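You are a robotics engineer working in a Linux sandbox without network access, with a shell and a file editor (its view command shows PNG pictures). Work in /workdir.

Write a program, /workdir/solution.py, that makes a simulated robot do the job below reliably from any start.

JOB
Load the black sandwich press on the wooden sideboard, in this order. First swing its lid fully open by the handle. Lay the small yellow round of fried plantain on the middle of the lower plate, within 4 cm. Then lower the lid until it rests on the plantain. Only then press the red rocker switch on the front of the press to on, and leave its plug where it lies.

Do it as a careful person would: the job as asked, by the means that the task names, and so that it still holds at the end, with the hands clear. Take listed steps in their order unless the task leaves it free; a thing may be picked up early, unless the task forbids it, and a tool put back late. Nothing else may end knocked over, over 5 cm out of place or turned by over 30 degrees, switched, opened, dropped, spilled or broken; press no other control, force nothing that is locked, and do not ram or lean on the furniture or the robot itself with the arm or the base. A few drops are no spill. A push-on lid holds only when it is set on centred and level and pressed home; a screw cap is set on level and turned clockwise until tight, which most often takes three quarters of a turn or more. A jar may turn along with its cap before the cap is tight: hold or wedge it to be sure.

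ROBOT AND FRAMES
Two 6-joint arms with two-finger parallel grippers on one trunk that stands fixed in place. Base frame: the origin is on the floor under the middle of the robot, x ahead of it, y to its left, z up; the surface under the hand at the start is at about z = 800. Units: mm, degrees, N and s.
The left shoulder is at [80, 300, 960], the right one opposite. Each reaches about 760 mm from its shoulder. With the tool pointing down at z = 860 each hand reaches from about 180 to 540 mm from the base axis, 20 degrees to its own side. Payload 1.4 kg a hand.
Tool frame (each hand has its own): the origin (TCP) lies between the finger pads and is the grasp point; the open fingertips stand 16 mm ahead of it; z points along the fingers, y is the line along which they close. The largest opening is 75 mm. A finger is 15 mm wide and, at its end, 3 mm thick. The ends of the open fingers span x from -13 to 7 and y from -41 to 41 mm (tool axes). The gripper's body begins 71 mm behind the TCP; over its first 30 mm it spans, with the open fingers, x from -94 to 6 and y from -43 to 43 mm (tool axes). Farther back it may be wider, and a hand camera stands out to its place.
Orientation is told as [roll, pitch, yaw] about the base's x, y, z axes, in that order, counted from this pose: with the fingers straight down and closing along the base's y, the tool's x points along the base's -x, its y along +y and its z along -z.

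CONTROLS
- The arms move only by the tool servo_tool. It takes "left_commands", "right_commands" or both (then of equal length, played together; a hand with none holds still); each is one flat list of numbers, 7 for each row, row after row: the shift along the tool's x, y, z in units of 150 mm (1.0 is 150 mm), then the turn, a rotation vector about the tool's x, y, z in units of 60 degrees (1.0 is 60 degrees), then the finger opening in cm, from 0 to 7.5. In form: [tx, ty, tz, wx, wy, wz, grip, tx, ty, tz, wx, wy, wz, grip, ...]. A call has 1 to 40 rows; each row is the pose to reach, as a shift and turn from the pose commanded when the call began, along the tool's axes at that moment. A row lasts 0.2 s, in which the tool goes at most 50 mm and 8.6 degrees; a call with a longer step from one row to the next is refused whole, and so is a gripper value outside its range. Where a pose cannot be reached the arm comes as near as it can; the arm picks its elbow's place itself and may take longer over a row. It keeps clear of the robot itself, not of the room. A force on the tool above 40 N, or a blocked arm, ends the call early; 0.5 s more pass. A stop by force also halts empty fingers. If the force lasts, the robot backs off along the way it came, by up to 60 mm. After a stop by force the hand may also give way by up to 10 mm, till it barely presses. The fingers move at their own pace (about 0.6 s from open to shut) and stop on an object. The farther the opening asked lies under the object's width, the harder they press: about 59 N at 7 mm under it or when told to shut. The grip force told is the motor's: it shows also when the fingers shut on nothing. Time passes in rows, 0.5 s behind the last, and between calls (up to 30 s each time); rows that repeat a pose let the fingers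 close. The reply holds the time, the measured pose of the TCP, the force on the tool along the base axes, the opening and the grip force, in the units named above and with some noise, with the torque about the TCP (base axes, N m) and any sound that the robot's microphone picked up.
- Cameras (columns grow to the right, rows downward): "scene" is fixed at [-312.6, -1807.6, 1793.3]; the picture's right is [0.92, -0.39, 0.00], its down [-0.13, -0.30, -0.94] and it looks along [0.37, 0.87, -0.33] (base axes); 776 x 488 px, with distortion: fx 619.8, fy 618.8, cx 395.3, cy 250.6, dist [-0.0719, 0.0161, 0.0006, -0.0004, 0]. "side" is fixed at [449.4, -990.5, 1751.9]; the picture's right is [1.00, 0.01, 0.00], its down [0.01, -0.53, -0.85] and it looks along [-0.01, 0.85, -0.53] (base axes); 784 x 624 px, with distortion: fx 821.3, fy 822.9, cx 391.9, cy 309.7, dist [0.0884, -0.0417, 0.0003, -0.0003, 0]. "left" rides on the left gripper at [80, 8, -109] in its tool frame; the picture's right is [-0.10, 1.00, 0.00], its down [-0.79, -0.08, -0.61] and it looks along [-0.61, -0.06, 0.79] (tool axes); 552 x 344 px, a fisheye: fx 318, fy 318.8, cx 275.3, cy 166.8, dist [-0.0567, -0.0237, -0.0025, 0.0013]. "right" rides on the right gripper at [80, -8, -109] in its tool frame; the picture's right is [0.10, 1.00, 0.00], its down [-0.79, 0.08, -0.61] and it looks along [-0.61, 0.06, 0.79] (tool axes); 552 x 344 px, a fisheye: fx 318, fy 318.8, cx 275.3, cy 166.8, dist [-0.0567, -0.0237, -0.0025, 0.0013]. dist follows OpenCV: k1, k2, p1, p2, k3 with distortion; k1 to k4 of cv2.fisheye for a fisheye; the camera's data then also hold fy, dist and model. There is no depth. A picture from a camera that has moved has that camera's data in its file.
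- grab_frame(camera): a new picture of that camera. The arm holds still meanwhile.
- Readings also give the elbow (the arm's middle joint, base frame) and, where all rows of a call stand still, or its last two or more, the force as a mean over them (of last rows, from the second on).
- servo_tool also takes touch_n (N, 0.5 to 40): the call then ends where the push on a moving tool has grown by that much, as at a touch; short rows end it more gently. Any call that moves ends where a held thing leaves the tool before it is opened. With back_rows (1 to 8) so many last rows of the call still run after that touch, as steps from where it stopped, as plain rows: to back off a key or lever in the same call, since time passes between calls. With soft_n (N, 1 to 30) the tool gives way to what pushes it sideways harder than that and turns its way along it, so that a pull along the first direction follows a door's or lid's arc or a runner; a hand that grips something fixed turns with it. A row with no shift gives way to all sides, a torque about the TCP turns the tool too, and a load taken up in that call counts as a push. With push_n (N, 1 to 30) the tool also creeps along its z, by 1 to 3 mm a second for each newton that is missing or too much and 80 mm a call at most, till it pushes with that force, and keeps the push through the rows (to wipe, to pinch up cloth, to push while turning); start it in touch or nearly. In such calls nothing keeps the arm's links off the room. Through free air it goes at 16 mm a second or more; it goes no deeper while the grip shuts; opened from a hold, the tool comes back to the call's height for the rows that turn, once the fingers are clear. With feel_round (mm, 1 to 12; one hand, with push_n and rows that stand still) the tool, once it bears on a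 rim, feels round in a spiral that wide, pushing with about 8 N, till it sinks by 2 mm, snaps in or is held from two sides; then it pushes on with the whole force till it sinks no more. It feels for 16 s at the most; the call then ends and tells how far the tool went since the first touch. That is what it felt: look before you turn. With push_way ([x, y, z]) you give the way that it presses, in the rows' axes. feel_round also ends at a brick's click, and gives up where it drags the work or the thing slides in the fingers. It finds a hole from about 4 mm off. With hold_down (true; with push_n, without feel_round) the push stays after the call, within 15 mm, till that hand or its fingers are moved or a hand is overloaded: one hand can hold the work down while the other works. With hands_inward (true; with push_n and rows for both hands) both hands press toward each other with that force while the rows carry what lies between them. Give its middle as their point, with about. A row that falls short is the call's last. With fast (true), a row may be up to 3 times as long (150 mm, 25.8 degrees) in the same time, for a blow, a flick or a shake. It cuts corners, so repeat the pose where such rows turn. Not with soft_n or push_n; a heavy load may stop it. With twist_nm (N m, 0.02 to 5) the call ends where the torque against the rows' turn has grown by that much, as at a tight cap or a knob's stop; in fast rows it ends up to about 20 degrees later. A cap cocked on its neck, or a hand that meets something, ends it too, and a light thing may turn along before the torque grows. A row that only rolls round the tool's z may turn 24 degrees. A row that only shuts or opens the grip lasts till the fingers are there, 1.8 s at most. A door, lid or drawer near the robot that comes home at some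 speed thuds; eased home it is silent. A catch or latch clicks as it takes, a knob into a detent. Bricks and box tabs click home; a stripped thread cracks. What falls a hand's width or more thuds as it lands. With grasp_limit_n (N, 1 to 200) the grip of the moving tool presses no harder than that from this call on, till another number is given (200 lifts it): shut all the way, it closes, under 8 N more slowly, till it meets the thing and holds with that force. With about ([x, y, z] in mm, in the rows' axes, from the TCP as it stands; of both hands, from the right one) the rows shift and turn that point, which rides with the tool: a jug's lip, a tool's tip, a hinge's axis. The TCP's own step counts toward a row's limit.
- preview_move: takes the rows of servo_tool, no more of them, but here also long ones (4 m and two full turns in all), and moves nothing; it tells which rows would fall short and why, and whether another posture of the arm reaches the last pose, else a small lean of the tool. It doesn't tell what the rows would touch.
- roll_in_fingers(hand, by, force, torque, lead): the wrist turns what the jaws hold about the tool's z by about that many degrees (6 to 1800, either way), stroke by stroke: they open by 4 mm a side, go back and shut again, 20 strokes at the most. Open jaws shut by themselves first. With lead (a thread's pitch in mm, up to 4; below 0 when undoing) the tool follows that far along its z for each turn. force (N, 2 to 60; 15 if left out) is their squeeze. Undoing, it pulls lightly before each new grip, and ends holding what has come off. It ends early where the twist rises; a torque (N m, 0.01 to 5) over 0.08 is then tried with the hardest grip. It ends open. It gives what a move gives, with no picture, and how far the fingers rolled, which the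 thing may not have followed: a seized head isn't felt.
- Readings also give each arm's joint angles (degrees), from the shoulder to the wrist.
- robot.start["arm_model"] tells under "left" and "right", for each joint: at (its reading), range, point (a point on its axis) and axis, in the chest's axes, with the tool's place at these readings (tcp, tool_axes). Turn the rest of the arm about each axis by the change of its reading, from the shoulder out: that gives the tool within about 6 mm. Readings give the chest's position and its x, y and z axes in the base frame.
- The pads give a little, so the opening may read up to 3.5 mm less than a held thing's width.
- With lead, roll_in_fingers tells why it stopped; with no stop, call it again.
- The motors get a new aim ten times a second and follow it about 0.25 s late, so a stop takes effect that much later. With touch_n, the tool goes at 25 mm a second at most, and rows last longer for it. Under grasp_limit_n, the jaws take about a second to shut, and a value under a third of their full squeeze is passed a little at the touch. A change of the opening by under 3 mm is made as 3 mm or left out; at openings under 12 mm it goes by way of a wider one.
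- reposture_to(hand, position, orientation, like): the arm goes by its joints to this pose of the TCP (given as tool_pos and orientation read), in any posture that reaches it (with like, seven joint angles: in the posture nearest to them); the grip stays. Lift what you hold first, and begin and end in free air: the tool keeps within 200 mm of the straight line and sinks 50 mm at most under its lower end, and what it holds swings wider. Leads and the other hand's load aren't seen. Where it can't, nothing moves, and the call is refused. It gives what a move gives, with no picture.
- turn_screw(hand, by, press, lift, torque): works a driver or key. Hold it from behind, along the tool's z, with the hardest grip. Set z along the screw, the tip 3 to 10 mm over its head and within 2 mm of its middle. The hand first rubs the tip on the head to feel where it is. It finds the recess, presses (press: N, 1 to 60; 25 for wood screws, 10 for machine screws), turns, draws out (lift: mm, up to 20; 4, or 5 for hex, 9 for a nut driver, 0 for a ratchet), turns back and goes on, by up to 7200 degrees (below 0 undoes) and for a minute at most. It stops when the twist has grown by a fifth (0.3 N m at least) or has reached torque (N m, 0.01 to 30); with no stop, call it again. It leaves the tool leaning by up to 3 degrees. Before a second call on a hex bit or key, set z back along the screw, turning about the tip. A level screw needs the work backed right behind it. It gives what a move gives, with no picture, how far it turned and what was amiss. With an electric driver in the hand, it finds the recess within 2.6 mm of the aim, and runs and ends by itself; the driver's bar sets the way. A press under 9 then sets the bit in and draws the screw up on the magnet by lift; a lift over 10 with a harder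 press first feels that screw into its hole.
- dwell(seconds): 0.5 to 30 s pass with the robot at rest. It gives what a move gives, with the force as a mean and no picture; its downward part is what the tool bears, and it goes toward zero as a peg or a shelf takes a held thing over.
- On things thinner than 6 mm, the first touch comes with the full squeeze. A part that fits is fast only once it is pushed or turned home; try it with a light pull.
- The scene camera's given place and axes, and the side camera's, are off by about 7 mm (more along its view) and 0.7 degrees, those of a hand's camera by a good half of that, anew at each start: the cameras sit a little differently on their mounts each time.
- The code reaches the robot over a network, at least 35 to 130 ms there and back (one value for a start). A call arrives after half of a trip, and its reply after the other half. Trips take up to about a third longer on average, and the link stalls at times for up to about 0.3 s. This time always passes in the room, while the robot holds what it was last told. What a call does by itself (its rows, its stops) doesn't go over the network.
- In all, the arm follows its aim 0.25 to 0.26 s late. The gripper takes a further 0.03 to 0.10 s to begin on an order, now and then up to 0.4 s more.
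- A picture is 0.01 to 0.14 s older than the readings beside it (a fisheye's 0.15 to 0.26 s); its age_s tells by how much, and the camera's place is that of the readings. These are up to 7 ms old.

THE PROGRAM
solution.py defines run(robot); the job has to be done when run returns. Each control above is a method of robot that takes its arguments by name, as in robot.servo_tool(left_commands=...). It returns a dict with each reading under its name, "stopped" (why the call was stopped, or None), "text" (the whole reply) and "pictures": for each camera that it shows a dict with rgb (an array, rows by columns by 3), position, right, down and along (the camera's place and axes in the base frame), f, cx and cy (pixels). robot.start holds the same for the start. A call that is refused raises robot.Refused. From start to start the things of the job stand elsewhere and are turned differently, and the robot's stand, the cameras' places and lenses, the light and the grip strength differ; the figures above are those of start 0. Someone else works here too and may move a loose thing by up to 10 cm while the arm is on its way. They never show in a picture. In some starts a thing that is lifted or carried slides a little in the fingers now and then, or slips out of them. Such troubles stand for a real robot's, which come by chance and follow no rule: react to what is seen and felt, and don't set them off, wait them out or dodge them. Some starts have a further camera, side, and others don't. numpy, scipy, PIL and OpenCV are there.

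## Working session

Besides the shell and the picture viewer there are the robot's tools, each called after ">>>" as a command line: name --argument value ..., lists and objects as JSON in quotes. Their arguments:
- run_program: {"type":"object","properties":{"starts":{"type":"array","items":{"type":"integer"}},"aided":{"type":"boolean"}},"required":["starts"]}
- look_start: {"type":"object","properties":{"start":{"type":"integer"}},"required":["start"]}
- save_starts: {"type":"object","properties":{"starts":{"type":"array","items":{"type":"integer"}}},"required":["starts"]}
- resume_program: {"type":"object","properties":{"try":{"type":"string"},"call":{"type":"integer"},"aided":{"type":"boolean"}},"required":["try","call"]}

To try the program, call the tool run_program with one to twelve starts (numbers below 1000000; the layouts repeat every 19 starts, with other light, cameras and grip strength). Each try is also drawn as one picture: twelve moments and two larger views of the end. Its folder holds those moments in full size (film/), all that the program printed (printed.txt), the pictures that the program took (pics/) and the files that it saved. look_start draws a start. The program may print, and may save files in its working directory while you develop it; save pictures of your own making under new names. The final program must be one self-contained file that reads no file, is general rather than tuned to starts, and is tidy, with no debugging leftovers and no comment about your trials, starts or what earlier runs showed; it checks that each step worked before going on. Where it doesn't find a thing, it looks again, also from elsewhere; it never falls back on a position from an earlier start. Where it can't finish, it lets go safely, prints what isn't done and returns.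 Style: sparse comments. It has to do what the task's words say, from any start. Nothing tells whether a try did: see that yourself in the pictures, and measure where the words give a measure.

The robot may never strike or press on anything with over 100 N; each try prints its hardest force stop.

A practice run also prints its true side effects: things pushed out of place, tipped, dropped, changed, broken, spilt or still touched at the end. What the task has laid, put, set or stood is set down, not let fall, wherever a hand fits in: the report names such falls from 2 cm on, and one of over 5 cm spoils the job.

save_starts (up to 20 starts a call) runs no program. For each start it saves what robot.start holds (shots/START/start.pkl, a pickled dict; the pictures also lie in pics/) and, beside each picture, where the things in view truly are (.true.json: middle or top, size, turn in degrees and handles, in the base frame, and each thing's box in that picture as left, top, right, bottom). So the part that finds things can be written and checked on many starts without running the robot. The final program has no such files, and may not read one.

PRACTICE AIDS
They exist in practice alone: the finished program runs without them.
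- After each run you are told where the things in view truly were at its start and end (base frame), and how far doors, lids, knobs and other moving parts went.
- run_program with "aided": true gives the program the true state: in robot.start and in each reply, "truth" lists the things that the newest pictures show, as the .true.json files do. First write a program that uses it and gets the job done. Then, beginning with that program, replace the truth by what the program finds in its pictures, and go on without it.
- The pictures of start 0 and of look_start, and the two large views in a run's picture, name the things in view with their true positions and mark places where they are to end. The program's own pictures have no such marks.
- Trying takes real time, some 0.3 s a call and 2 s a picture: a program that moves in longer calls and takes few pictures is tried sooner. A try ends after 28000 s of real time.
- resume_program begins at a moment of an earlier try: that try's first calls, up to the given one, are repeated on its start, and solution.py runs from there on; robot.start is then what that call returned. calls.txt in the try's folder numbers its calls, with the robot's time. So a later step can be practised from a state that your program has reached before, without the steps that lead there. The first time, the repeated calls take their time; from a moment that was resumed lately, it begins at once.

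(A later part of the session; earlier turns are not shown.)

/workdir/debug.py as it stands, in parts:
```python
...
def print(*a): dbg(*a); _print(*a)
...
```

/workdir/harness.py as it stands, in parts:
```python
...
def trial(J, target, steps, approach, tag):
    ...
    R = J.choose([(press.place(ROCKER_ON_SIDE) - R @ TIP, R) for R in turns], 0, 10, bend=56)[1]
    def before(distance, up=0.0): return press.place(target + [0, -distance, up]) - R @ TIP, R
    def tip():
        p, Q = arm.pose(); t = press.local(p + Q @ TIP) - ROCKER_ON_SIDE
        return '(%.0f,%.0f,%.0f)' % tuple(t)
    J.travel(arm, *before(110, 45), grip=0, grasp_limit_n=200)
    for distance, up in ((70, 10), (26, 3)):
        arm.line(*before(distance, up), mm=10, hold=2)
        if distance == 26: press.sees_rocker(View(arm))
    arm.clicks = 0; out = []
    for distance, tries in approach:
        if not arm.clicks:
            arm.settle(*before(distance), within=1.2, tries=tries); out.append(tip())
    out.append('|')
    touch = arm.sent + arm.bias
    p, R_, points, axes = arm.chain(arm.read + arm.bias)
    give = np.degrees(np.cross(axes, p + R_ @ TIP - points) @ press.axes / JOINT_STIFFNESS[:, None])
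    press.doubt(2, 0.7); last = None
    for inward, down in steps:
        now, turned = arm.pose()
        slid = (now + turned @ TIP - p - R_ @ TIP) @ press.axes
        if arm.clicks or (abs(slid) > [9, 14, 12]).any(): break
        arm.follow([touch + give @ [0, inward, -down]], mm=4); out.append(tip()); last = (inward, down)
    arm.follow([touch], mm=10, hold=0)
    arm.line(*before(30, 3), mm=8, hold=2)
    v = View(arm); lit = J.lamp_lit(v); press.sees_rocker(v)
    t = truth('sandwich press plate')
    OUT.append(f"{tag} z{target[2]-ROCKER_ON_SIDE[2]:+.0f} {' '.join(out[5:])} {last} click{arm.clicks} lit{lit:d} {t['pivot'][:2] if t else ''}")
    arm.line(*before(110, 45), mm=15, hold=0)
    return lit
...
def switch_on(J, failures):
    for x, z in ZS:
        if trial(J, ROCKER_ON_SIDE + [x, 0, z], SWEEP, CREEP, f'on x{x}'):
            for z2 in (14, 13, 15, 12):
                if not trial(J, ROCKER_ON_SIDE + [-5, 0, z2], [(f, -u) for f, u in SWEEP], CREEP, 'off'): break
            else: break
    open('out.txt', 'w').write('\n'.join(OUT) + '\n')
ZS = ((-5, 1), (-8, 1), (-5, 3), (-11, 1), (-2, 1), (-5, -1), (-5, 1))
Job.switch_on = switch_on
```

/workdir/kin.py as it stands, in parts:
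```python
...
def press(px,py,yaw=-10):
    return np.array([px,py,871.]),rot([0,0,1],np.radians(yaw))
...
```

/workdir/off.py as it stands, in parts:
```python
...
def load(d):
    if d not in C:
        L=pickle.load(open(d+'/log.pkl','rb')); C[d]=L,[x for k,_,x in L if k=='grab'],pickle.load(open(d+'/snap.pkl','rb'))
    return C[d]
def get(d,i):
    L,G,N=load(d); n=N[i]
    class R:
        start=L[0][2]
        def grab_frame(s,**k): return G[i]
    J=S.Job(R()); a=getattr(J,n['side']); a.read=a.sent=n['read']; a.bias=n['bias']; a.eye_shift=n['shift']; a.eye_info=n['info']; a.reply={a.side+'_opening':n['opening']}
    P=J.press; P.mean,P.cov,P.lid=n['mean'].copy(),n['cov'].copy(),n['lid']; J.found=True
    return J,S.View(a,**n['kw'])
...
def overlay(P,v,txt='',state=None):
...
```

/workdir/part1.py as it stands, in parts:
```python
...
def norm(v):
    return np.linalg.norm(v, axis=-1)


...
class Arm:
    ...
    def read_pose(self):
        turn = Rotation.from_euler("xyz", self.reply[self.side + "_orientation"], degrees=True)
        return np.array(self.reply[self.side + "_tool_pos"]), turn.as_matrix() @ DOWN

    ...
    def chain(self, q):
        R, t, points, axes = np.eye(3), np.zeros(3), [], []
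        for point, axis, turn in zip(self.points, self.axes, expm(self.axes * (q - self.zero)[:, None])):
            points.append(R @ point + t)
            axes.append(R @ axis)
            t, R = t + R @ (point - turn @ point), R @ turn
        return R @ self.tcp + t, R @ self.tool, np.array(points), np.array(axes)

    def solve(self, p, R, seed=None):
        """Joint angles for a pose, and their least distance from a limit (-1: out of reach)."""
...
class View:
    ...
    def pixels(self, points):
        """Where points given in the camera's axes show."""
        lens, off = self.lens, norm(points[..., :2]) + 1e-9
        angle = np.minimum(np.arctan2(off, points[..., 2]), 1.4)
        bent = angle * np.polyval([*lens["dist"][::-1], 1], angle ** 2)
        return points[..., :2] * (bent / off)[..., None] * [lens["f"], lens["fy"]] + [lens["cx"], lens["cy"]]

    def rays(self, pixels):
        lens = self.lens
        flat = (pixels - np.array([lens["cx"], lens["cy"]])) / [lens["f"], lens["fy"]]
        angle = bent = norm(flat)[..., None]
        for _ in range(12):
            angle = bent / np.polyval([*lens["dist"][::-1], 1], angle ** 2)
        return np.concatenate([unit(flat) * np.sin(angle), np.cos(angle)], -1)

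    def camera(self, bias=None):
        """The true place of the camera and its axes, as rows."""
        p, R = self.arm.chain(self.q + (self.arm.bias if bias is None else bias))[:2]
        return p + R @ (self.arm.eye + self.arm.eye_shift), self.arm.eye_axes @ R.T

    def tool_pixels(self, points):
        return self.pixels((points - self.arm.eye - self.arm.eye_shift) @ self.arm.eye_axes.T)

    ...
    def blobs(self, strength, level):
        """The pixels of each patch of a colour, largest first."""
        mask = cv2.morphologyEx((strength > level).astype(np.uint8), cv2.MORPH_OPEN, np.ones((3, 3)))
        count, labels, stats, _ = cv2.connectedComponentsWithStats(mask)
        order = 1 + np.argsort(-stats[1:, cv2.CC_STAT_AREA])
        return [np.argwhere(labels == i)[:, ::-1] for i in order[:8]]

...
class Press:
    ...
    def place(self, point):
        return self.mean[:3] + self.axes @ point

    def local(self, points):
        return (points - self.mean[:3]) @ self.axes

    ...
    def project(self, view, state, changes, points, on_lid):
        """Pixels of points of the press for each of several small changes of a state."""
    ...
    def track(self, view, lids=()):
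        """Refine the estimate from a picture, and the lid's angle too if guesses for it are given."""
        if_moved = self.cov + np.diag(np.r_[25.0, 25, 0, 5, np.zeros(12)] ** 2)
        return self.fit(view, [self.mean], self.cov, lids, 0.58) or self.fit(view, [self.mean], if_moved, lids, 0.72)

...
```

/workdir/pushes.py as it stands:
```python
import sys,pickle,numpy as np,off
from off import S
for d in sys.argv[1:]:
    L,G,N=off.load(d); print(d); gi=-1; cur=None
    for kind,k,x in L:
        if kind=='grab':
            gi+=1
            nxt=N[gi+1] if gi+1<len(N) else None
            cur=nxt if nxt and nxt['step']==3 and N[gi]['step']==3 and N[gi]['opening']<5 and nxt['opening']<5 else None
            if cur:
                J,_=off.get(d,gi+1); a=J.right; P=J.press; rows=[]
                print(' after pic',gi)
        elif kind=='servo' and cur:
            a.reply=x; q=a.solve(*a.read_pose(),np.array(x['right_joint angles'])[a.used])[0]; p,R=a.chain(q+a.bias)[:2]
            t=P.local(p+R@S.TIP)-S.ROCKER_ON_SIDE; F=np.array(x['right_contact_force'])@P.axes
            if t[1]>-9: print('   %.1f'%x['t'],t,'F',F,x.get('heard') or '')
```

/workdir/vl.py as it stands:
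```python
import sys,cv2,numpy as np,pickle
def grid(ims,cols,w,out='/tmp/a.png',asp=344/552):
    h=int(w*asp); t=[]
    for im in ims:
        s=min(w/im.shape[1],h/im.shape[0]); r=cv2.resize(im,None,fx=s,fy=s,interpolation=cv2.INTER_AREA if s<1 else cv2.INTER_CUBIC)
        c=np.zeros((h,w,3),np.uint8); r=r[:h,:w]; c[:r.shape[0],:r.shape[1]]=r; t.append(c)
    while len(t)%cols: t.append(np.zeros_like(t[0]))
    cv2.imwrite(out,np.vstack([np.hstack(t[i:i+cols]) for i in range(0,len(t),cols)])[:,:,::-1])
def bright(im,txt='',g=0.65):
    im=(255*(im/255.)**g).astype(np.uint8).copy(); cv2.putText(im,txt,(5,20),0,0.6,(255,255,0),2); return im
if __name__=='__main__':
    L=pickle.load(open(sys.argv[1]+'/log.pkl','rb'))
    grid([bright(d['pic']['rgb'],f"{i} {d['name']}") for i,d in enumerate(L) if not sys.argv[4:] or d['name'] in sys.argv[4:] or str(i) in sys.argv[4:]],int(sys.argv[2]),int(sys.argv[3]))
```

>>> run_program --starts '[108,104,15]' --aided true

```text
start 108: the program ran to its end; ended at 734 s after 485 calls; force stops 0; side effects: none; picture: runs/018_start108/film.png
truly, at the start (base frame, mm): sandwich press plate middle [522.0, 113.0, 893.0], turned to -0.0 degrees (shut 0.0, open 100.0); fried plantain round middle [383.0, -227.0, 811.0], turned 13.0 degrees; sandwich press switch middle [611.0, -19.0, 828.0], turned to -7.0 degrees (shut -7.0, open 7.0); sandwich press plug middle [429.0, 320.0, 821.0], turned -90.0 degrees; sandwich press cord middle [453.0, 294.0, 837.0]; lantern switch middle [486.0, 430.0, 835.0], turned to -0.0 degrees (shut 0.0, open 44.0); lantern bail middle [504.0, 430.0, 978.0], turned to 0.1 degrees (shut -80.0, open 80.0); storm lantern middle [550.0, 430.0, 897.0], turned -90.0 degrees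; sandwich press middle [526.0, 135.0, 834.0], turned -10.0 degrees; radio middle [602.0, -571.0, 896.0], turned -95.0 degrees; radio volume knob middle [546.0, -618.0, 856.0], turned to 0.0 degrees (shut 0.0, open 270.0); top sideboard drawer middle [464.0, -50.0, 630.0], slid to 0.0 (shut 0.0, open 308.0); coin middle [394.0, -654.0, 811.0], turned 129.0 degrees; trinket dish middle [410.0, -670.0, 812.0], turned 90.0 degrees; door key middle [410.0, -670.0, 812.0], turned 120.0 degrees; coin middle [432.0, -670.0, 809.0], turned 170.0 degrees
truly, at the end (base frame, mm): sandwich press plate middle [527.0, 137.0, 905.0], turned to 4.9 degrees (shut 0.0, open 100.0); fried plantain round middle [525.0, 132.0, 869.0], turned 52.0 degrees; sandwich press switch middle [632.0, 16.0, 828.0], turned to -7.0 degrees (shut -7.0, open 7.0); sandwich press plug middle [420.0, 319.0, 819.0], turned -81.0 degrees; sandwich press cord middle [436.0, 299.0, 823.0]; sandwich press middle [528.0, 157.0, 834.0], turned -2.0 degrees; lantern bail middle [504.0, 430.0, 978.0], turned to 0.1 degrees (shut -80.0, open 80.0); radio middle [602.0, -571.0, 896.0], turned -95.0 degrees; lantern switch middle [486.0, 430.0, 835.0], turned to -0.0 degrees (shut 0.0, open 44.0); storm lantern middle [550.0, 430.0, 897.0], turned -90.0 degrees; top sideboard drawer middle [464.0, -50.0, 630.0], slid to 0.0 (shut 0.0, open 308.0); radio volume knob middle [546.0, -618.0, 856.0], turned to 0.0 degrees (shut 0.0, open 270.0); storm lantern plug middle [738.0, 300.0, 1000.0], turned -90.0 degrees
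truly, parts that move: sandwich press plate turns from 0 (shut) to 100 (open) degrees: -0 at the start, -0 to 100 on the way, 4.9 at the end; sandwich press switch turns from -7 (shut) to 7 (open) degrees: -7 at the start, -7 to 7 on the way, -7 at the end; lantern switch turns from 0 (shut) to 44 (open) degrees: -0 at the start, -0 to -0 on the way, -0 at the end; lantern bail turns from -80 (shut) to 80 (open) degrees: 0.1 at the start, 0.1 to 0.1 on the way, 0.1 at the end; radio volume knob turns from 0 (shut) to 270 (open) degrees: 0 at the start, 0 to 0 on the way, 0 at the end; top sideboard drawer slides from 0 (shut) to 308 (open) mm: 0 at the start, 0 to 0 on the way, 0 at the end; radio tuning knob turns from 0 (shut) to 270 (open) degrees: 0 at the start, 0 to 0 on the way, 0 at the end; middle sideboard drawer slides from 0 (shut) to 308 (open) mm: 0 at the start, 0 to 0 on the way, 0 at the end
The press is loaded, shut on the plantain and switched on.

start 104: the program ran to its end; ended at 624 s after 398 calls; force stops 0; side effects: none; picture: runs/018_start104/film.png
truly, at the start (base frame, mm): sandwich press plate middle [522.0, 113.0, 893.0], turned to -0.0 degrees (shut 0.0, open 100.0); fried plantain round middle [516.0, -196.0, 811.0], turned 174.0 degrees; sandwich press switch middle [611.0, -19.0, 828.0], turned to -7.0 degrees (shut -7.0, open 7.0); sandwich press plug middle [429.0, 320.0, 821.0], turned -90.0 degrees; sandwich press cord middle [453.0, 294.0, 837.0]; lantern switch middle [486.0, 430.0, 835.0], turned to -0.0 degrees (shut 0.0, open 44.0); lantern bail middle [504.0, 430.0, 978.0], turned to 0.1 degrees (shut -80.0, open 80.0); storm lantern middle [550.0, 430.0, 897.0], turned -90.0 degrees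; sandwich press middle [526.0, 135.0, 834.0], turned -10.0 degrees; radio middle [602.0, -571.0, 896.0], turned -95.0 degrees; radio volume knob middle [546.0, -618.0, 856.0], turned to 0.0 degrees (shut 0.0, open 270.0); coin middle [394.0, -654.0, 811.0], turned 129.0 degrees; top sideboard drawer middle [464.0, -50.0, 630.0], slid to 0.0 (shut 0.0, open 308.0); trinket dish middle [410.0, -670.0, 812.0], turned 90.0 degrees; door key middle [410.0, -670.0, 812.0], turned 120.0 degrees; coin middle [432.0, -670.0, 809.0], turned 170.0 degrees
truly, at the end (base frame, mm): sandwich press plate middle [527.0, 134.0, 904.0], turned to 4.6 degrees (shut 0.0, open 100.0); fried plantain round middle [522.0, 129.0, 869.0], turned -152.0 degrees; sandwich press switch middle [630.0, 11.0, 828.0], turned to -6.9 degrees (shut -7.0, open 7.0); sandwich press cord middle [437.0, 298.0, 823.0]; sandwich press middle [528.0, 154.0, 834.0], turned -3.0 degrees; lantern bail middle [504.0, 430.0, 978.0], turned to 0.1 degrees (shut -80.0, open 80.0); radio middle [602.0, -571.0, 896.0], turned -95.0 degrees; lantern switch middle [486.0, 430.0, 835.0], turned to -0.0 degrees (shut 0.0, open 44.0); storm lantern middle [550.0, 430.0, 897.0], turned -90.0 degrees; top sideboard drawer middle [464.0, -50.0, 630.0], slid to 0.0 (shut 0.0, open 308.0); radio volume knob middle [546.0, -618.0, 856.0], turned to 0.0 degrees (shut 0.0, open 270.0); storm lantern plug middle [738.0, 300.0, 1000.0], turned -90.0 degrees
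truly, parts that move: sandwich press plate turns from 0 (shut) to 100 (open) degrees: -0 at the start, -0 to 100 on the way, 4.6 at the end; sandwich press switch turns from -7 (shut) to 7 (open) degrees: -7 at the start, -7 to 7 on the way, -6.9 at the end; lantern switch turns from 0 (shut) to 44 (open) degrees: -0 at the start, -0 to -0 on the way, -0 at the end; lantern bail turns from -80 (shut) to 80 (open) degrees: 0.1 at the start, 0.1 to 0.1 on the way, 0.1 at the end; radio volume knob turns from 0 (shut) to 270 (open) degrees: 0 at the start, 0 to 0 on the way, 0 at the end; top sideboard drawer slides from 0 (shut) to 308 (open) mm: 0 at the start, 0 to 0 on the way, 0 at the end; radio tuning knob turns from 0 (shut) to 270 (open) degrees: 0 at the start, 0 to 0 on the way, 0 at the end; middle sideboard drawer slides from 0 (shut) to 308 (open) mm: 0 at the start, 0 to 0 on the way, 0 at the end
The press is loaded, shut on the plantain and switched on.

start 15: the program ran to its end; ended at 321 s after 196 calls; force stops 0; side effects: none; picture: runs/018_start15/film.png
truly, at the start (base frame, mm): sandwich press plate middle [572.0, 163.0, 893.0], turned to -0.0 degrees (shut 0.0, open 100.0); fried plantain round middle [535.0, -167.0, 811.0], turned 1.0 degrees; sandwich press switch middle [661.0, 31.0, 828.0], turned to -7.0 degrees (shut -7.0, open 7.0); sandwich press plug middle [479.0, 370.0, 821.0], turned -90.0 degrees; sandwich press cord middle [503.0, 344.0, 837.0]; lantern switch middle [536.0, 480.0, 835.0], turned to -0.0 degrees (shut 0.0, open 44.0); sandwich press middle [576.0, 185.0, 834.0], turned -10.0 degrees; coin middle [444.0, -604.0, 811.0], turned 129.0 degrees; lantern bail middle [554.0, 480.0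, 978.0], turned to 0.1 degrees (shut -80.0, open 80.0); trinket dish middle [460.0, -620.0, 812.0], turned 90.0 degrees; door key middle [460.0, -620.0, 812.0], turned 120.0 degrees; radio volume knob middle [596.0, -568.0, 856.0], turned to 0.0 degrees (shut 0.0, open 270.0); radio middle [652.0, -521.0, 896.0], turned -95.0 degrees; coin middle [482.0, -620.0, 809.0], turned 170.0 degrees; storm lantern middle [600.0, 480.0, 897.0], turned -90.0 degrees; coin middle [448.0, -640.0, 809.0], turned 90.0 degrees
truly, at the end (base frame, mm): sandwich press plate middle [573.0, 165.0, 904.0], turned to 4.7 degrees (shut 0.0, open 100.0); fried plantain round middle [561.0, 156.0, 869.0], turned 28.0 degrees; sandwich press switch middle [661.0, 32.0, 828.0], turned to -7.0 degrees (shut -7.0, open 7.0); sandwich press cord middle [503.0, 345.0, 837.0]; sandwich press plug middle [479.0, 370.0, 821.0], turned -90.0 degrees; sandwich press middle [576.0, 186.0, 834.0], turned -10.0 degrees; lantern bail middle [554.0, 480.0, 978.0], turned to 0.1 degrees (shut -80.0, open 80.0); radio middle [652.0, -521.0, 896.0], turned -95.0 degrees; lantern switch middle [536.0, 480.0, 835.0], turned to -0.0 degrees (shut 0.0, open 44.0); storm lantern middle [600.0, 480.0, 897.0], turned -90.0 degrees; top sideboard drawer middle [514.0, 0.0, 630.0], slid to 0.0 (shut 0.0, open 308.0); radio volume knob middle [596.0, -568.0, 856.0], turned to 0.0 degrees (shut 0.0, open 270.0); storm lantern plug middle [788.0, 350.0, 1000.0], turned -90.0 degrees
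truly, parts that move: sandwich press plate turns from 0 (shut) to 100 (open) degrees: -0 at the start, -0 to 100 on the way, 4.7 at the end; sandwich press switch turns from -7 (shut) to 7 (open) degrees: -7 at the start, -7 to -5.9 on the way, -7 at the end; lantern switch turns from 0 (shut) to 44 (open) degrees: -0 at the start, -0 to -0 on the way, -0 at the end; lantern bail turns from -80 (shut) to 80 (open) degrees: 0.1 at the start, 0.1 to 0.1 on the way, 0.1 at the end; radio volume knob turns from 0 (shut) to 270 (open) degrees: 0 at the start, 0 to 0 on the way, 0 at the end; radio tuning knob turns from 0 (shut) to 270 (open) degrees: 0 at the start, 0 to 0 on the way, 0 at the end; top sideboard drawer slides from 0 (shut) to 308 (open) mm: 0 at the start, 0 to 0 on the way, 0 at the end; middle sideboard drawer slides from 0 (shut) to 308 (open) mm: 0 at the start, 0 to 0 on the way, 0 at the end
The press is loaded, shut on the plantain and switched on.
```

```bash
cd /workdir && for s in 108 104 15; do echo $s; grep "^on" runs/018_start$s/out.txt; grep "^off" runs/018_start$s/out.txt | grep -o "lit." | tr '\n' ' '; echo; done
```

```text
108
on x-5 z+1 (-4,-5,1) (-2,-5,-1) | (-2,-4,-0) (-1,-3,0) (-2,-3,1) (-2,-2,1) (-2,-2,0) (-8,3,-7) (8.5, 1.9) click1 lit1 [546.0, 252.0]
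on x-8 z+1 (-8,-5,1) (-7,-5,-1) | (-8,-4,-0) (-8,-3,-0) (-10,-3,-0) (-11,-2,-1) (-17,6,-6) (8.5, 1.3) click1 lit1 [544.0, 256.0]
on x-5 z+3 (-5,-4,3) (-5,-4,1) | (-1,-3,4) (-1,-2,4) (-2,-2,3) (-2,-1,3) (-4,-1,2) (-3,-1,1) (-11,7,-8) (9, 2.6) click1 lit1 [542.0, 259.0]
on x-11 z+1 (-12,-5,-1) (-10,-5,0) | (-11,-4,1) (-12,-3,2) (-14,-2,3) (-14,-1,3) (-16,-1,1) (-21,6,-6) (8.5, 1.9) click1 lit1 [540.0, 263.0]
on x-2 z+1 (-1,-5,2) (-1,-4,1) | (1,-3,0) (1,-2,2) (1,-2,1) (0,-1,1) (-0,-1,0) (-6,5,-6) (8.5, 1.9) click1 lit1 [538.0, 266.0]
on x-5 z-1 (-4,-5,-1) (-4,-5,-1) | (-2,-3,-0) (-2,-3,0) (-3,-2,1) (-3,-1,-0) (-7,2,-4) (8.5, 1.3) click1 lit1 [536.0, 270.0]
on x-5 z+1 (-4,-5,1) (-3,-5,1) | (-2,-3,3) (-1,-2,5) (-2,-1,4) (-2,-1,4) (-4,-0,2) (-13,8,-8) (8.5, 1.9) click1 lit1 [534.0, 274.0]
lit0 lit0 lit1 lit0 lit0 lit1 lit0 lit1 lit1 lit0 lit1 lit1 lit0 
104
on x-5 z+1 (-5,-4,0) (-5,-4,0) | (-3,-3,1) (-1,-2,3) (-1,-2,3) (-1,-2,3) (-3,-2,-1) (-9,7,-9) (8.5, 1.9) click1 lit1 [546.0, 252.0]
on x-8 z+1 (-8,-4,2) (-9,-3,-0) | (-10,-2,-1) (-12,-1,0) (-12,-1,0) (-15,0,-1) (-19,7,-4) (8.5, 1.3) click1 lit1 [544.0, 256.0]
on x-5 z+3 (-4,-5,3) (-3,-4,3) | (-2,-4,3) (-2,-3,4) (-2,-3,4) (-3,-2,4) (-5,-2,1) (-11,6,-7) (8.5, 1.9) click1 lit1 [543.0, 258.0]
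on x-11 z+1 (-12,-4,0) (-11,-3,0) | (-13,-2,1) (-15,-0,2) (-16,0,1) (-20,2,-0) (-20,6,-3) (8.5, 1.3) click0 lit0 [541.0, 262.0]
on x-2 z+1 (-2,-6,1) (1,-5,1) | (2,-4,3) (3,-4,5) (3,-3,3) (3,-2,3) (1,-3,1) (-7,6,-8) (8.5, 1.9) click1 lit1 [540.0, 262.0]
on x-5 z-1 (-4,-6,-1) (-3,-5,-3) | (-2,-4,-2) (-1,-4,-1) (-1,-3,-1) (-2,-3,0) (-11,8,-7) (8.5, 1.3) click1 lit1 [538.0, 267.0]
on x-5 z+1 (-3,-5,3) (-2,-5,1) | (-2,-4,1) (-2,-3,1) (-4,-2,-0) (-3,-2,1) (-11,7,-6) (8.5, 1.3) click1 lit1 [536.0, 269.0]
lit0 lit0 lit0 lit0 lit1 lit1 lit0 lit1 lit0 
15
on x-5 z+1 (-4,-4,1) (-4,-3,1) | (-12,2,-2) (-16,4,-2) (4.5, 0) click0 lit0 [597.0, 301.0]
on x-8 z+1 (-8,-5,0) (-9,-2,0) | (-12,2,1) (-15,4,1) (-17,7,2) (-17,7,2) (-18,8,-4) (8.5, 1.3) click0 lit0 [597.0, 301.0]
on x-5 z+3 (-4,-3,4) (-5,-2,4) | (-10,2,2) (-14,4,2) (-17,8,1) (6, 0.3) click0 lit0 [596.0, 301.0]
on x-11 z+1 (-11,-4,2) (-11,-2,1) | (-18,7,2) (-18,7,2) (-19,8,1) (-19,8,1) (-22,9,-6) (8.5, 1.3) click0 lit0 [596.0, 301.0]
on x-2 z+1 (-2,-4,3) (-3,-1,2) | (-7,2,1) (-10,3,1) (-15,5,-1) (6, 0.3) click0 lit0 [596.0, 301.0]
on x-5 z-1 (-5,-4,-1) (-4,-2,-0) | (-10,2,-2) (-13,4,-1) (-15,8,0) (6, 0.3) click0 lit0 [596.0, 302.0]
on x-5 z+1 (-4,-4,3) (-5,-2,1) | (-10,3,1) (-15,5,-0) (4.5, 0) click0 lit0 [596.0, 302.0]
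```

```bash
cd /workdir && export OMP_NUM_THREADS=1; cat > pz.sh <<'E'
python pushes.py "$@" | python -c "
import sys,re
R=[]
for l in sys.stdin:
    if l.startswith('runs') or 'after' in l: R.append([l.strip()[-9:]])
    elif '[' in l:
        v=list(map(float,re.search(r'\[(.*?)\]',l)[1].split())); R[-1].append('(%.0f,%.0f,%.0f)'%tuple(v)+('*' if 'click' in l else ''))
for v in R:
    if len(v)>1 or 'art' in v[0]: print(v[0],' '.join(v[1:][-10:]))
"
E
sh pz.sh runs/013_start15 runs/013_start7 runs/013_start34 runs/014_start26 runs/015_start102 runs/014_start41 runs/015_start105 runs/015_start100 runs/016_start291877; grep choose runs/018_start15/dbg.txt | tail -1;  grep choose runs/013_start15/dbg.txt | tail -1; python - <<'E'
import off,numpy as np,cv2
from vl import grid
ims=[]
for d,i in (('runs/018_start15',16),('runs/018_start15',17),('runs/018_start104',16),('runs/015_start102',17)):
    J,v=off.get(d,i); P=J.press; P.track(v); im=off.overlay(P,v,f'{d[-3:]} {i}')
    S=off.S
    pts=np.array([S.ROCKER+[x,y,z] for x in(-8,8) for y,z in((-2.5,-11),(0,11))])
    for q in P.project(v,np.r_[P.mean,np.zeros(6),P.lid],np.zeros((1,23)),pts,np.zeros(4))[0]: cv2.drawMarker(im,tuple((2*q+.5).round().astype(int)),(255,255,0),0,6)
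    q=v.tool_pixels(off.S.TIP); cv2.drawMarker(im,tuple((2*q+.5).round().astype(int)),(255,255,255),0,8)
    ims.append(im[20:320,380:860])
grid(ims,2,640)
E
```

```text
3_start15 
er pic 16 (-0,-7,-0) (-1,-3,-1) (4,-3,-1) (4,-2,-0) (4,-2,-0) (3,-1,-0) (3,-0,-1) (2,0,-1) (-8,9,-7)* (-3,4,-7)
13_start7 
er pic 16 (4,-5,10) (-0,-7,0) (-1,-6,-2) (4,-5,-1) (5,-4,-2) (5,-4,-2) (0,2,-5)* (0,1,-6)
3_start34 
er pic 16 (1,-6,3) (1,-7,-0) (2,-4,-1) (3,-4,-1) (3,-3,-2) (-2,3,-7)* (-1,2,-7)
4_start26 
er pic 17 (0,-6,2) (0,-6,1) (0,-7,0) (-1,-5,-3) (3,-4,-1) (5,-3,-0) (4,-2,-1)* (4,-3,-3)
_start102 
er pic 17 (0,-6,5) (-0,-7,-0) (0,-5,-1) (4,-4,-0) (4,-3,-2) (4,-3,-1) (4,-2,-2) (3,-1,-2) (-3,5,-6)* (-2,2,-7)
4_start41 
er pic 17 (0,-7,1) (3,-4,-1) (3,-4,-2) (2,-3,-2) (2,-3,-2) (2,-2,-2) (-1,2,-6)* (-0,1,-6)
_start105 
er pic 17 (-1,-7,3) (-1,-6,-1) (0,-6,0) (2,-4,2) (3,-4,-1) (4,-4,-2) (3,-3,-3) (-2,2,-6)* (-0,-0,-6)
_start100 
er pic 17 (-1,-8,-1) (0,-7,0) (0,-4,-2) (2,-4,-2) (2,-4,-2) (2,-3,-2) (1,-1,-4)* (2,-2,-4)
art291877 
er pic 17 (0,-7,-0) (-0,-4,-1) (3,-3,1) (4,-2,1) (4,-2,1) (4,-2,0) (3,-1,-1) (2,0,-2)* (3,-1,-4)
 choose [651.8  21.5 825.5] head 55 dip 22 gap 11 elbow 56
 choose [652.6  25.1 825.7] head 51 dip 22 gap 10 elbow 61
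```

View /tmp/a.png

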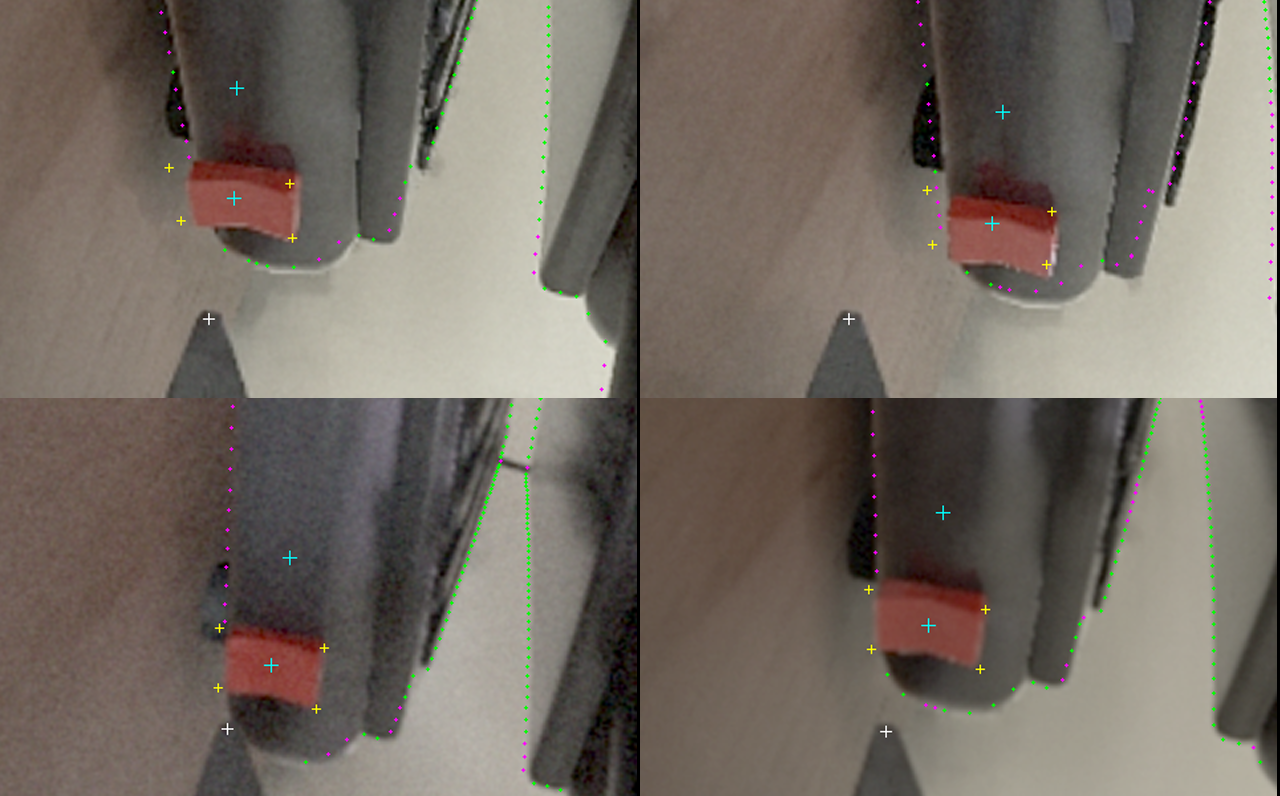

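```bash
cd /workdir && export OMP_NUM_THREADS=1; cat > t30.py <<'E'
import sys,glob,pickle,numpy as np,off,cv2
from off import S
from vl import grid,bright
FACE=np.array([110,-256,-43.])
def face(v,near):
    rgb=cv2.GaussianBlur(v.lens['rgb'].astype(np.float32),(0,0),0.7)
    blob=min(v.blobs(v.red*(v.bright>15),0.33),key=lambda b:S.norm(b.mean(0)-near))
    s=(rgb[...,0]-rgb[...,1])[blob[:,1],blob[:,0]]
    return blob[s>0.6*np.percentile(s,75)],blob
ims=[]
for d in sys.argv[1:]:
    L,G,N=off.load(d); gi=-1; calls={}
    for kind,k,x in L:
        if kind=='grab': gi+=1; calls[gi]=[]
        elif kind=='servo' and gi>=0: calls[gi].append(x)
    for i in range(len(N)-1):
        if not(N[i]['step']==3 and N[i]['opening']<5 and len(calls[i])>8): continue
        _,v=off.get(d,i); J,_=off.get(d,i+1); a=J.right; P=J.press
        v.arm.bias=a.bias; eye,ax=v.camera(); e=P.local(eye)
        px=v.pixels(ax@(P.place(FACE)-eye)); f,b=face(v,px)
        T=[]
        for x in calls[i]:
            a.reply=x; q=a.solve(*a.read_pose(),np.array(x['right_joint angles'])[a.used])[0]; p,R=a.chain(q+a.bias)[:2]
            T.append((P.local(p+R@S.TIP)-S.ROCKER_ON_SIDE,x.get('heard')))
        t=np.array([u for u,_ in T]); close=np.flatnonzero(t[:,1]>-5.9)
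        # contact: median y of first three rows that are near
        c=t[close[:3]]; 
        ray=(v.rays(f).mean(0)@ax)@P.axes; on=e+ray*(FACE[1]-e[1])/ray[1]-FACE
        print(d[5:],i,'res px',f.mean(0)-px,'all',b.mean(0)-px,'on plane',on[[0,2]],'dx/dy %.2f'%(ray[0]/ray[1]),'touch',c[1] if len(c)>1 else None,'n',len(f),'click' if any(h for _,h in T) else '')
        im=bright(v.lens['rgb'],'',0.6).copy(); m=np.zeros(im.shape[:2],np.uint8); m[f[:,1],f[:,0]]=1
        x0,y0=(px-40).astype(int); im=cv2.resize(im[y0:y0+80,x0:x0+80],None,fx=3,fy=3); m=cv2.resize(m[y0:y0+80,x0:x0+80],None,fx=3,fy=3,interpolation=cv2.INTER_NEAREST)
        cv2.drawContours(im,cv2.findContours(m,0,1)[0],-1,(0,255,0),1); ims.append(im)
        break
grid(ims,6,210)
E
python t30.py runs/013_start15 runs/013_start7 runs/013_start34 runs/014_* runs/015_* runs/016_* runs/018_start15
```

```text
013_start15 16 res px [ 2.9 -1.9] all [ 3.  -2.1] on plane [-2.   1.6] dx/dy 1.27 touch [ 4.2 -2.6 -0.6] n 989 click
013_start7 16 res px [ 0.  -1.5] all [ 0.  -1.3] on plane [-1.1  0. ] dx/dy 0.96 touch [-1.  -5.5 -1.8] n 824 click
013_start34 16 res px [-0.6 -1.1] all [-0.6 -1.1] on plane [-0.8 -0.3] dx/dy 1.29 touch [ 3.2 -3.6 -0.9] n 590 click
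014_start26 17 res px [-0.1 -1.9] all [ 0.  -2.3] on plane [-1.4 -0. ] dx/dy 0.96 touch [ 3.1 -4.3 -0.6] n 885 click
014_start41 17 res px [-0.2 -1. ] all [-0.3 -1.6] on plane [-0.6 -0.2] dx/dy 0.71 touch [ 3.4 -3.7 -1.6] n 852 click
014_start43 17 res px [ 0.1 -1.1] all [-0.1 -1.5] on plane [-0.7  0. ] dx/dy 0.72 touch [ 2.2 -2.9 -0.6] n 961 click
015_start100 17 res px [-1.  -1.9] all [-1.1 -2.1] on plane [-1.  -0.6] dx/dy 0.72 touch [ 1.5 -4.1 -1.6] n 988 click
015_start101 18 res px [ 0.6 -0.9] all [ 0.6 -1.5] on plane [-0.8  0.3] dx/dy 0.78 touch [ 1.1 -3.7  2. ] n 819 click
015_start102 17 res px [ 0.8 -2. ] all [ 0.5 -2.2] on plane [-1.5  0.4] dx/dy 0.98 touch [ 3.9 -3.9 -0.2] n 922 click
015_start103 17 res px [-0.5 -1. ] all [-0.2 -1.4] on plane [-0.5 -0.3] dx/dy 0.71 touch [ 2.3 -4.7  3.9] n 895 click
015_start104 17 res px [-0.2 -0.7] all [-0.1 -1.3] on plane [-0.5 -0.1] dx/dy 0.74 touch [ 1.9 -3.3  0.4] n 810 click
015_start105 17 res px [-0.2 -0.9] all [-0.1 -1.5] on plane [-0.6 -0.2] dx/dy 0.85 touch [ 3.2 -4.1 -1.3] n 854 click
015_start106 17 res px [-0.1 -0.8] all [ 0.1 -1.3] on plane [-0.5 -0.1] dx/dy 0.76 touch [ 1.4 -5.6  1.7] n 849 click
015_start107 17 res px [ 0.9 -1.2] all [ 0.9 -1.5] on plane [-1.   0.5] dx/dy 0.85 touch [ 3.3 -4.  -0.8] n 967 click
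016_start108 17 res px [-0.4 -1.9] all [-0.6 -1.6] on plane [-1.1 -0.3] dx/dy 0.75 touch [ 2.3 -5.1 -2.2] n 911 
016_start109 17 res px [ 0.1 -0.7] all [ 0.2 -1.4] on plane [-0.5  0. ] dx/dy 0.73 touch [ 1.4 -4.  -0.7] n 875 click
016_start112 17 res px [ 1.  -1.3] all [ 1.1 -1.4] on plane [-1.   0.5] dx/dy 0.72 touch [ 2.8 -3.6  3.6] n 985 
016_start114 17 res px [-0.  -0.7] all [ 0.3 -1.4] on plane [-0.5 -0. ] dx/dy 0.76 touch [ 4.1 -4.1 -0.3] n 790 click
016_start115 17 res px [ 0.2 -1.6] all [ 0.1 -1.4] on plane [-1.1  0. ] dx/dy 0.73 touch [ 1.  -4.8 -2.3] n 947 click
016_start116 18 res px [-0.1 -0.6] all [ 0.  -1.3] on plane [-0.4 -0.1] dx/dy 0.78 touch [ 2.9 -4.  -0.1] n 824 click
016_start291877 17 res px [-0.4 -1.3] all [-0.3 -1.6] on plane [-0.8 -0.3] dx/dy 0.72 touch [ 3.3 -3.2  1. ] n 929 click
016_start734512 17 res px [ 0.2 -1.7] all [-0.2 -1.5] on plane [-1.2  0. ] dx/dy 0.81 touch [ 0.2 -5.9  0.9] n 888 click
018_start15 16 res px [ 2.2 -2.1] all [ 2.1 -2.6] on plane [-2.1  1.3] dx/dy 1.35 touch [-4.5 -2.7  1.2] n 860 
```

View /tmp/a.png

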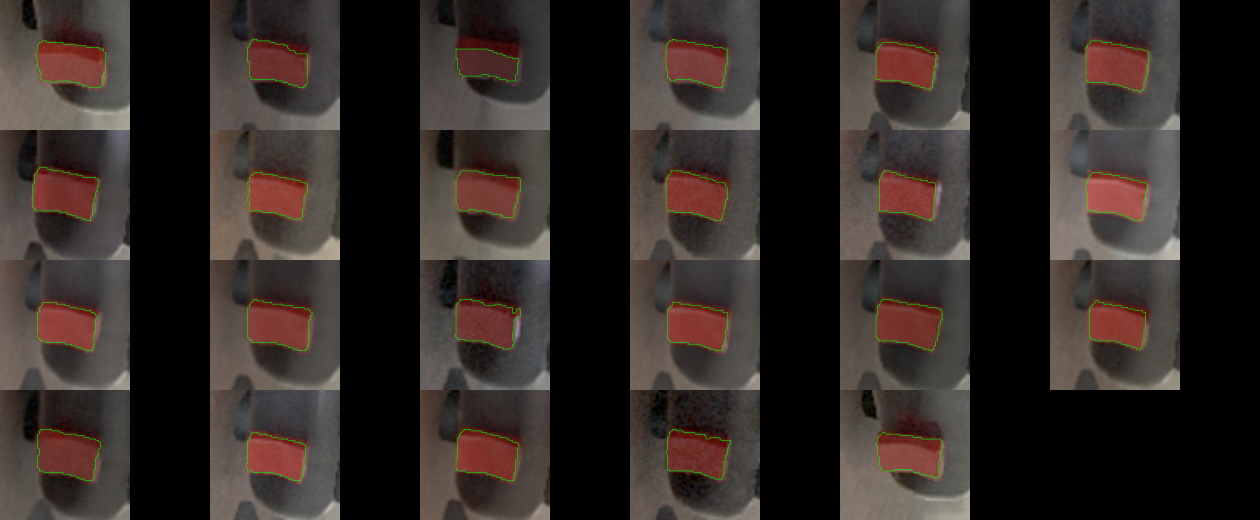

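```bash
cd /workdir && python - <<'E'
h=open('harness.py').read()
h=h.replace("    def before(distance","    turn = np.degrees(np.arctan2(*(R[:, 2] @ press.axes)[:2])); target = target + [0.3 * turn - 6, 0, 0]; tag += ' turn%.0f' % turn\n    def before(distance")
h=h.replace("if distance == 26: press","press").replace("give @ [0, inward, -down]","give @ [0.007 * turn * inward, inward, -down]")
h=h.replace("ROCKER_ON_SIDE + [-5, 0, z2]","ROCKER_ON_SIDE + [0, 0, z2]")
h=h.replace("ZS = ((-5, 1), (-8, 1), (-5, 3), (-11, 1), (-2, 1), (-5, -1), (-5, 1))","ZS = ((0, 1), (3, 1), (-3, 1), (0, 3), (0, -1), (6, 1), (-6, 1))")
open('harness.py','w').write(h)
E
cat part1.py part2.py debug.py harness.py > solution.py
```

```text
(no output)
```

>>> run_program --starts '[15,34,102]' --aided true

```text
start 15: the program ran to its end; ended at 557 s after 372 calls; force stops 0; side effects: none; picture: runs/019_start15/film.png
truly, at the start (base frame, mm): sandwich press plate middle [572.0, 163.0, 893.0], turned to -0.0 degrees (shut 0.0, open 100.0); fried plantain round middle [535.0, -167.0, 811.0], turned 1.0 degrees; sandwich press switch middle [661.0, 31.0, 828.0], turned to -7.0 degrees (shut -7.0, open 7.0); sandwich press plug middle [479.0, 370.0, 821.0], turned -90.0 degrees; sandwich press cord middle [503.0, 344.0, 837.0]; lantern switch middle [536.0, 480.0, 835.0], turned to -0.0 degrees (shut 0.0, open 44.0); sandwich press middle [576.0, 185.0, 834.0], turned -10.0 degrees; coin middle [444.0, -604.0, 811.0], turned 129.0 degrees; lantern bail middle [554.0, 480.0, 978.0], turned to 0.1 degrees (shut -80.0, open 80.0); trinket dish middle [460.0, -620.0, 812.0], turned 90.0 degrees; door key middle [460.0, -620.0, 812.0], turned 120.0 degrees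; radio volume knob middle [596.0, -568.0, 856.0], turned to 0.0 degrees (shut 0.0, open 270.0); radio middle [652.0, -521.0, 896.0], turned -95.0 degrees; coin middle [482.0, -620.0, 809.0], turned 170.0 degrees; storm lantern middle [600.0, 480.0, 897.0], turned -90.0 degrees; coin middle [448.0, -640.0, 809.0], turned 90.0 degrees
truly, at the end (base frame, mm): sandwich press plate middle [573.0, 168.0, 904.0], turned to 4.5 degrees (shut 0.0, open 100.0); fried plantain round middle [558.0, 153.0, 869.0], turned 27.0 degrees; sandwich press switch middle [664.0, 37.0, 828.0], turned to -6.9 degrees (shut -7.0, open 7.0); sandwich press cord middle [500.0, 346.0, 835.0]; sandwich press plug middle [477.0, 370.0, 821.0], turned -90.0 degrees; sandwich press middle [576.0, 189.0, 834.0], turned -9.0 degrees; lantern bail middle [554.0, 480.0, 978.0], turned to 0.1 degrees (shut -80.0, open 80.0); radio middle [652.0, -521.0, 896.0], turned -95.0 degrees; lantern switch middle [536.0, 480.0, 835.0], turned to -0.0 degrees (shut 0.0, open 44.0); storm lantern middle [600.0, 480.0, 897.0], turned -90.0 degrees; top sideboard drawer middle [514.0, 0.0, 630.0], slid to 0.0 (shut 0.0, open 308.0); radio volume knob middle [596.0, -568.0, 856.0], turned to 0.0 degrees (shut 0.0, open 270.0); storm lantern plug middle [788.0, 350.0, 1000.0], turned -90.0 degrees
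truly, parts that move: sandwich press plate turns from 0 (shut) to 100 (open) degrees: -0 at the start, -0 to 100 on the way, 4.5 at the end; sandwich press switch turns from -7 (shut) to 7 (open) degrees: -7 at the start, -7 to 7 on the way, -6.9 at the end; lantern switch turns from 0 (shut) to 44 (open) degrees: -0 at the start, -0 to -0 on the way, -0 at the end; lantern bail turns from -80 (shut) to 80 (open) degrees: 0.1 at the start, 0.1 to 0.1 on the way, 0.1 at the end; radio volume knob turns from 0 (shut) to 270 (open) degrees: 0 at the start, 0 to 0 on the way, 0 at the end; radio tuning knob turns from 0 (shut) to 270 (open) degrees: 0 at the start, 0 to 0 on the way, 0 at the end; top sideboard drawer slides from 0 (shut) to 308 (open) mm: 0 at the start, 0 to 0 on the way, 0 at the end; middle sideboard drawer slides from 0 (shut) to 308 (open) mm: 0 at the start, 0 to 0 on the way, 0 at the end
The press is loaded, shut on the plantain and switched on.

start 34: the program ran to its end; ended at 431 s after 284 calls; force stops 0; side effects: none; picture: runs/019_start34/film.png
truly, at the start (base frame, mm): sandwich press plate middle [572.0, 163.0, 893.0], turned to -0.0 degrees (shut 0.0, open 100.0); fried plantain round middle [535.0, -167.0, 811.0], turned 1.0 degrees; sandwich press switch middle [661.0, 31.0, 828.0], turned to -7.0 degrees (shut -7.0, open 7.0); sandwich press plug middle [479.0, 370.0, 821.0], turned -90.0 degrees; sandwich press cord middle [503.0, 344.0, 837.0]; lantern switch middle [536.0, 480.0, 835.0], turned to -0.0 degrees (shut 0.0, open 44.0); sandwich press middle [576.0, 185.0, 834.0], turned -10.0 degrees; coin middle [444.0, -604.0, 811.0], turned 129.0 degrees; lantern bail middle [554.0, 480.0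, 978.0], turned to 0.1 degrees (shut -80.0, open 80.0); trinket dish middle [460.0, -620.0, 812.0], turned 90.0 degrees; door key middle [460.0, -620.0, 812.0], turned 120.0 degrees; radio volume knob middle [596.0, -568.0, 856.0], turned to 0.0 degrees (shut 0.0, open 270.0); radio middle [652.0, -521.0, 896.0], turned -95.0 degrees; coin middle [482.0, -620.0, 809.0], turned 170.0 degrees; storm lantern middle [600.0, 480.0, 897.0], turned -90.0 degrees; coin middle [448.0, -640.0, 809.0], turned 90.0 degrees
truly, at the end (base frame, mm): sandwich press plate middle [573.0, 165.0, 904.0], turned to 4.6 degrees (shut 0.0, open 100.0); fried plantain round middle [561.0, 154.0, 869.0], turned 26.0 degrees; sandwich press switch middle [661.0, 32.0, 828.0], turned to -7.0 degrees (shut -7.0, open 7.0); sandwich press cord middle [503.0, 345.0, 837.0]; sandwich press plug middle [479.0, 370.0, 821.0], turned -90.0 degrees; sandwich press middle [576.0, 186.0, 834.0], turned -10.0 degrees; lantern bail middle [554.0, 480.0, 978.0], turned to 0.1 degrees (shut -80.0, open 80.0); radio middle [652.0, -521.0, 896.0], turned -95.0 degrees; lantern switch middle [536.0, 480.0, 835.0], turned to -0.0 degrees (shut 0.0, open 44.0); storm lantern middle [600.0, 480.0, 897.0], turned -90.0 degrees; radio volume knob middle [596.0, -568.0, 856.0], turned to 0.0 degrees (shut 0.0, open 270.0); storm lantern plug middle [788.0, 350.0, 1000.0], turned -90.0 degrees
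truly, parts that move: sandwich press plate turns from 0 (shut) to 100 (open) degrees: -0 at the start, -0 to 100 on the way, 4.6 at the end; sandwich press switch turns from -7 (shut) to 7 (open) degrees: -7 at the start, -7 to 7 on the way, -7 at the end; lantern switch turns from 0 (shut) to 44 (open) degrees: -0 at the start, -0 to -0 on the way, -0 at the end; lantern bail turns from -80 (shut) to 80 (open) degrees: 0.1 at the start, 0.1 to 0.1 on the way, 0.1 at the end; radio volume knob turns from 0 (shut) to 270 (open) degrees: 0 at the start, 0 to 0 on the way, 0 at the end; radio tuning knob turns from 0 (shut) to 270 (open) degrees: 0 at the start, 0 to 0 on the way, 0 at the end; top sideboard drawer slides from 0 (shut) to 308 (open) mm: 0 at the start, 0 to 0 on the way, 0 at the end
The press is loaded, shut on the plantain and switched on.

start 102: the program ran to its end; ended at 456 s after 292 calls; force stops 0; side effects: none; picture: runs/019_start102/film.png
truly, at the start (base frame, mm): sandwich press plate middle [572.0, 113.0, 893.0], turned to -0.0 degrees (shut 0.0, open 100.0); fried plantain round middle [481.0, -203.0, 811.0], turned -162.0 degrees; sandwich press switch middle [661.0, -19.0, 828.0], turned to -7.0 degrees (shut -7.0, open 7.0); sandwich press plug middle [479.0, 320.0, 821.0], turned -90.0 degrees; sandwich press cord middle [503.0, 294.0, 837.0]; lantern switch middle [536.0, 430.0, 835.0], turned to -0.0 degrees (shut 0.0, open 44.0); lantern bail middle [554.0, 430.0, 978.0], turned to 0.1 degrees (shut -80.0, open 80.0); storm lantern middle [600.0, 430.0, 897.0], turned -90.0 degrees; sandwich press middle [576.0, 135.0, 834.0], turned -10.0 degrees; coin middle [444.0, -654.0, 811.0], turned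 129.0 degrees; radio middle [652.0, -571.0, 896.0], turned -95.0 degrees; top sideboard drawer middle [514.0, -50.0, 630.0], slid to 0.0 (shut 0.0, open 308.0); radio volume knob middle [596.0, -618.0, 856.0], turned to 0.0 degrees (shut 0.0, open 270.0); trinket dish middle [460.0, -670.0, 812.0], turned 90.0 degrees; door key middle [460.0, -670.0, 812.0], turned 120.0 degrees; coin middle [482.0, -670.0, 809.0], turned 170.0 degrees
truly, at the end (base frame, mm): sandwich press plate middle [573.0, 119.0, 905.0], turned to 4.9 degrees (shut 0.0, open 100.0); fried plantain round middle [571.0, 115.0, 869.0], turned -133.0 degrees; sandwich press switch middle [665.0, -13.0, 828.0], turned to -7.0 degrees (shut -7.0, open 7.0); sandwich press cord middle [500.0, 296.0, 835.0]; sandwich press plug middle [477.0, 320.0, 821.0], turned -90.0 degrees; sandwich press middle [577.0, 139.0, 834.0], turned -9.0 degrees; lantern bail middle [554.0, 430.0, 978.0], turned to 0.1 degrees (shut -80.0, open 80.0); radio middle [652.0, -571.0, 896.0], turned -95.0 degrees; storm lantern middle [600.0, 430.0, 897.0], turned -90.0 degrees; top sideboard drawer middle [514.0, -50.0, 630.0], slid to 0.0 (shut 0.0, open 308.0); radio volume knob middle [596.0, -618.0, 856.0], turned to 0.0 degrees (shut 0.0, open 270.0); storm lantern plug middle [788.0, 300.0, 1000.0], turned -90.0 degrees
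truly, parts that move: sandwich press plate turns from 0 (shut) to 100 (open) degrees: -0 at the start, -0 to 100 on the way, 4.9 at the end; sandwich press switch turns from -7 (shut) to 7 (open) degrees: -7 at the start, -7 to 7 on the way, -7 at the end; lantern switch turns from 0 (shut) to 44 (open) degrees: -0 at the start, -0 to -0 on the way, -0 at the end; lantern bail turns from -80 (shut) to 80 (open) degrees: 0.1 at the start, 0.1 to 0.1 on the way, 0.1 at the end; top sideboard drawer slides from 0 (shut) to 308 (open) mm: 0 at the start, 0 to 0 on the way, 0 at the end; radio volume knob turns from 0 (shut) to 270 (open) degrees: 0 at the start, 0 to 0 on the way, 0 at the end; radio tuning knob turns from 0 (shut) to 270 (open) degrees: 0 at the start, 0 to 0 on the way, 0 at the end
The press is loaded, shut on the plantain and switched on.
```

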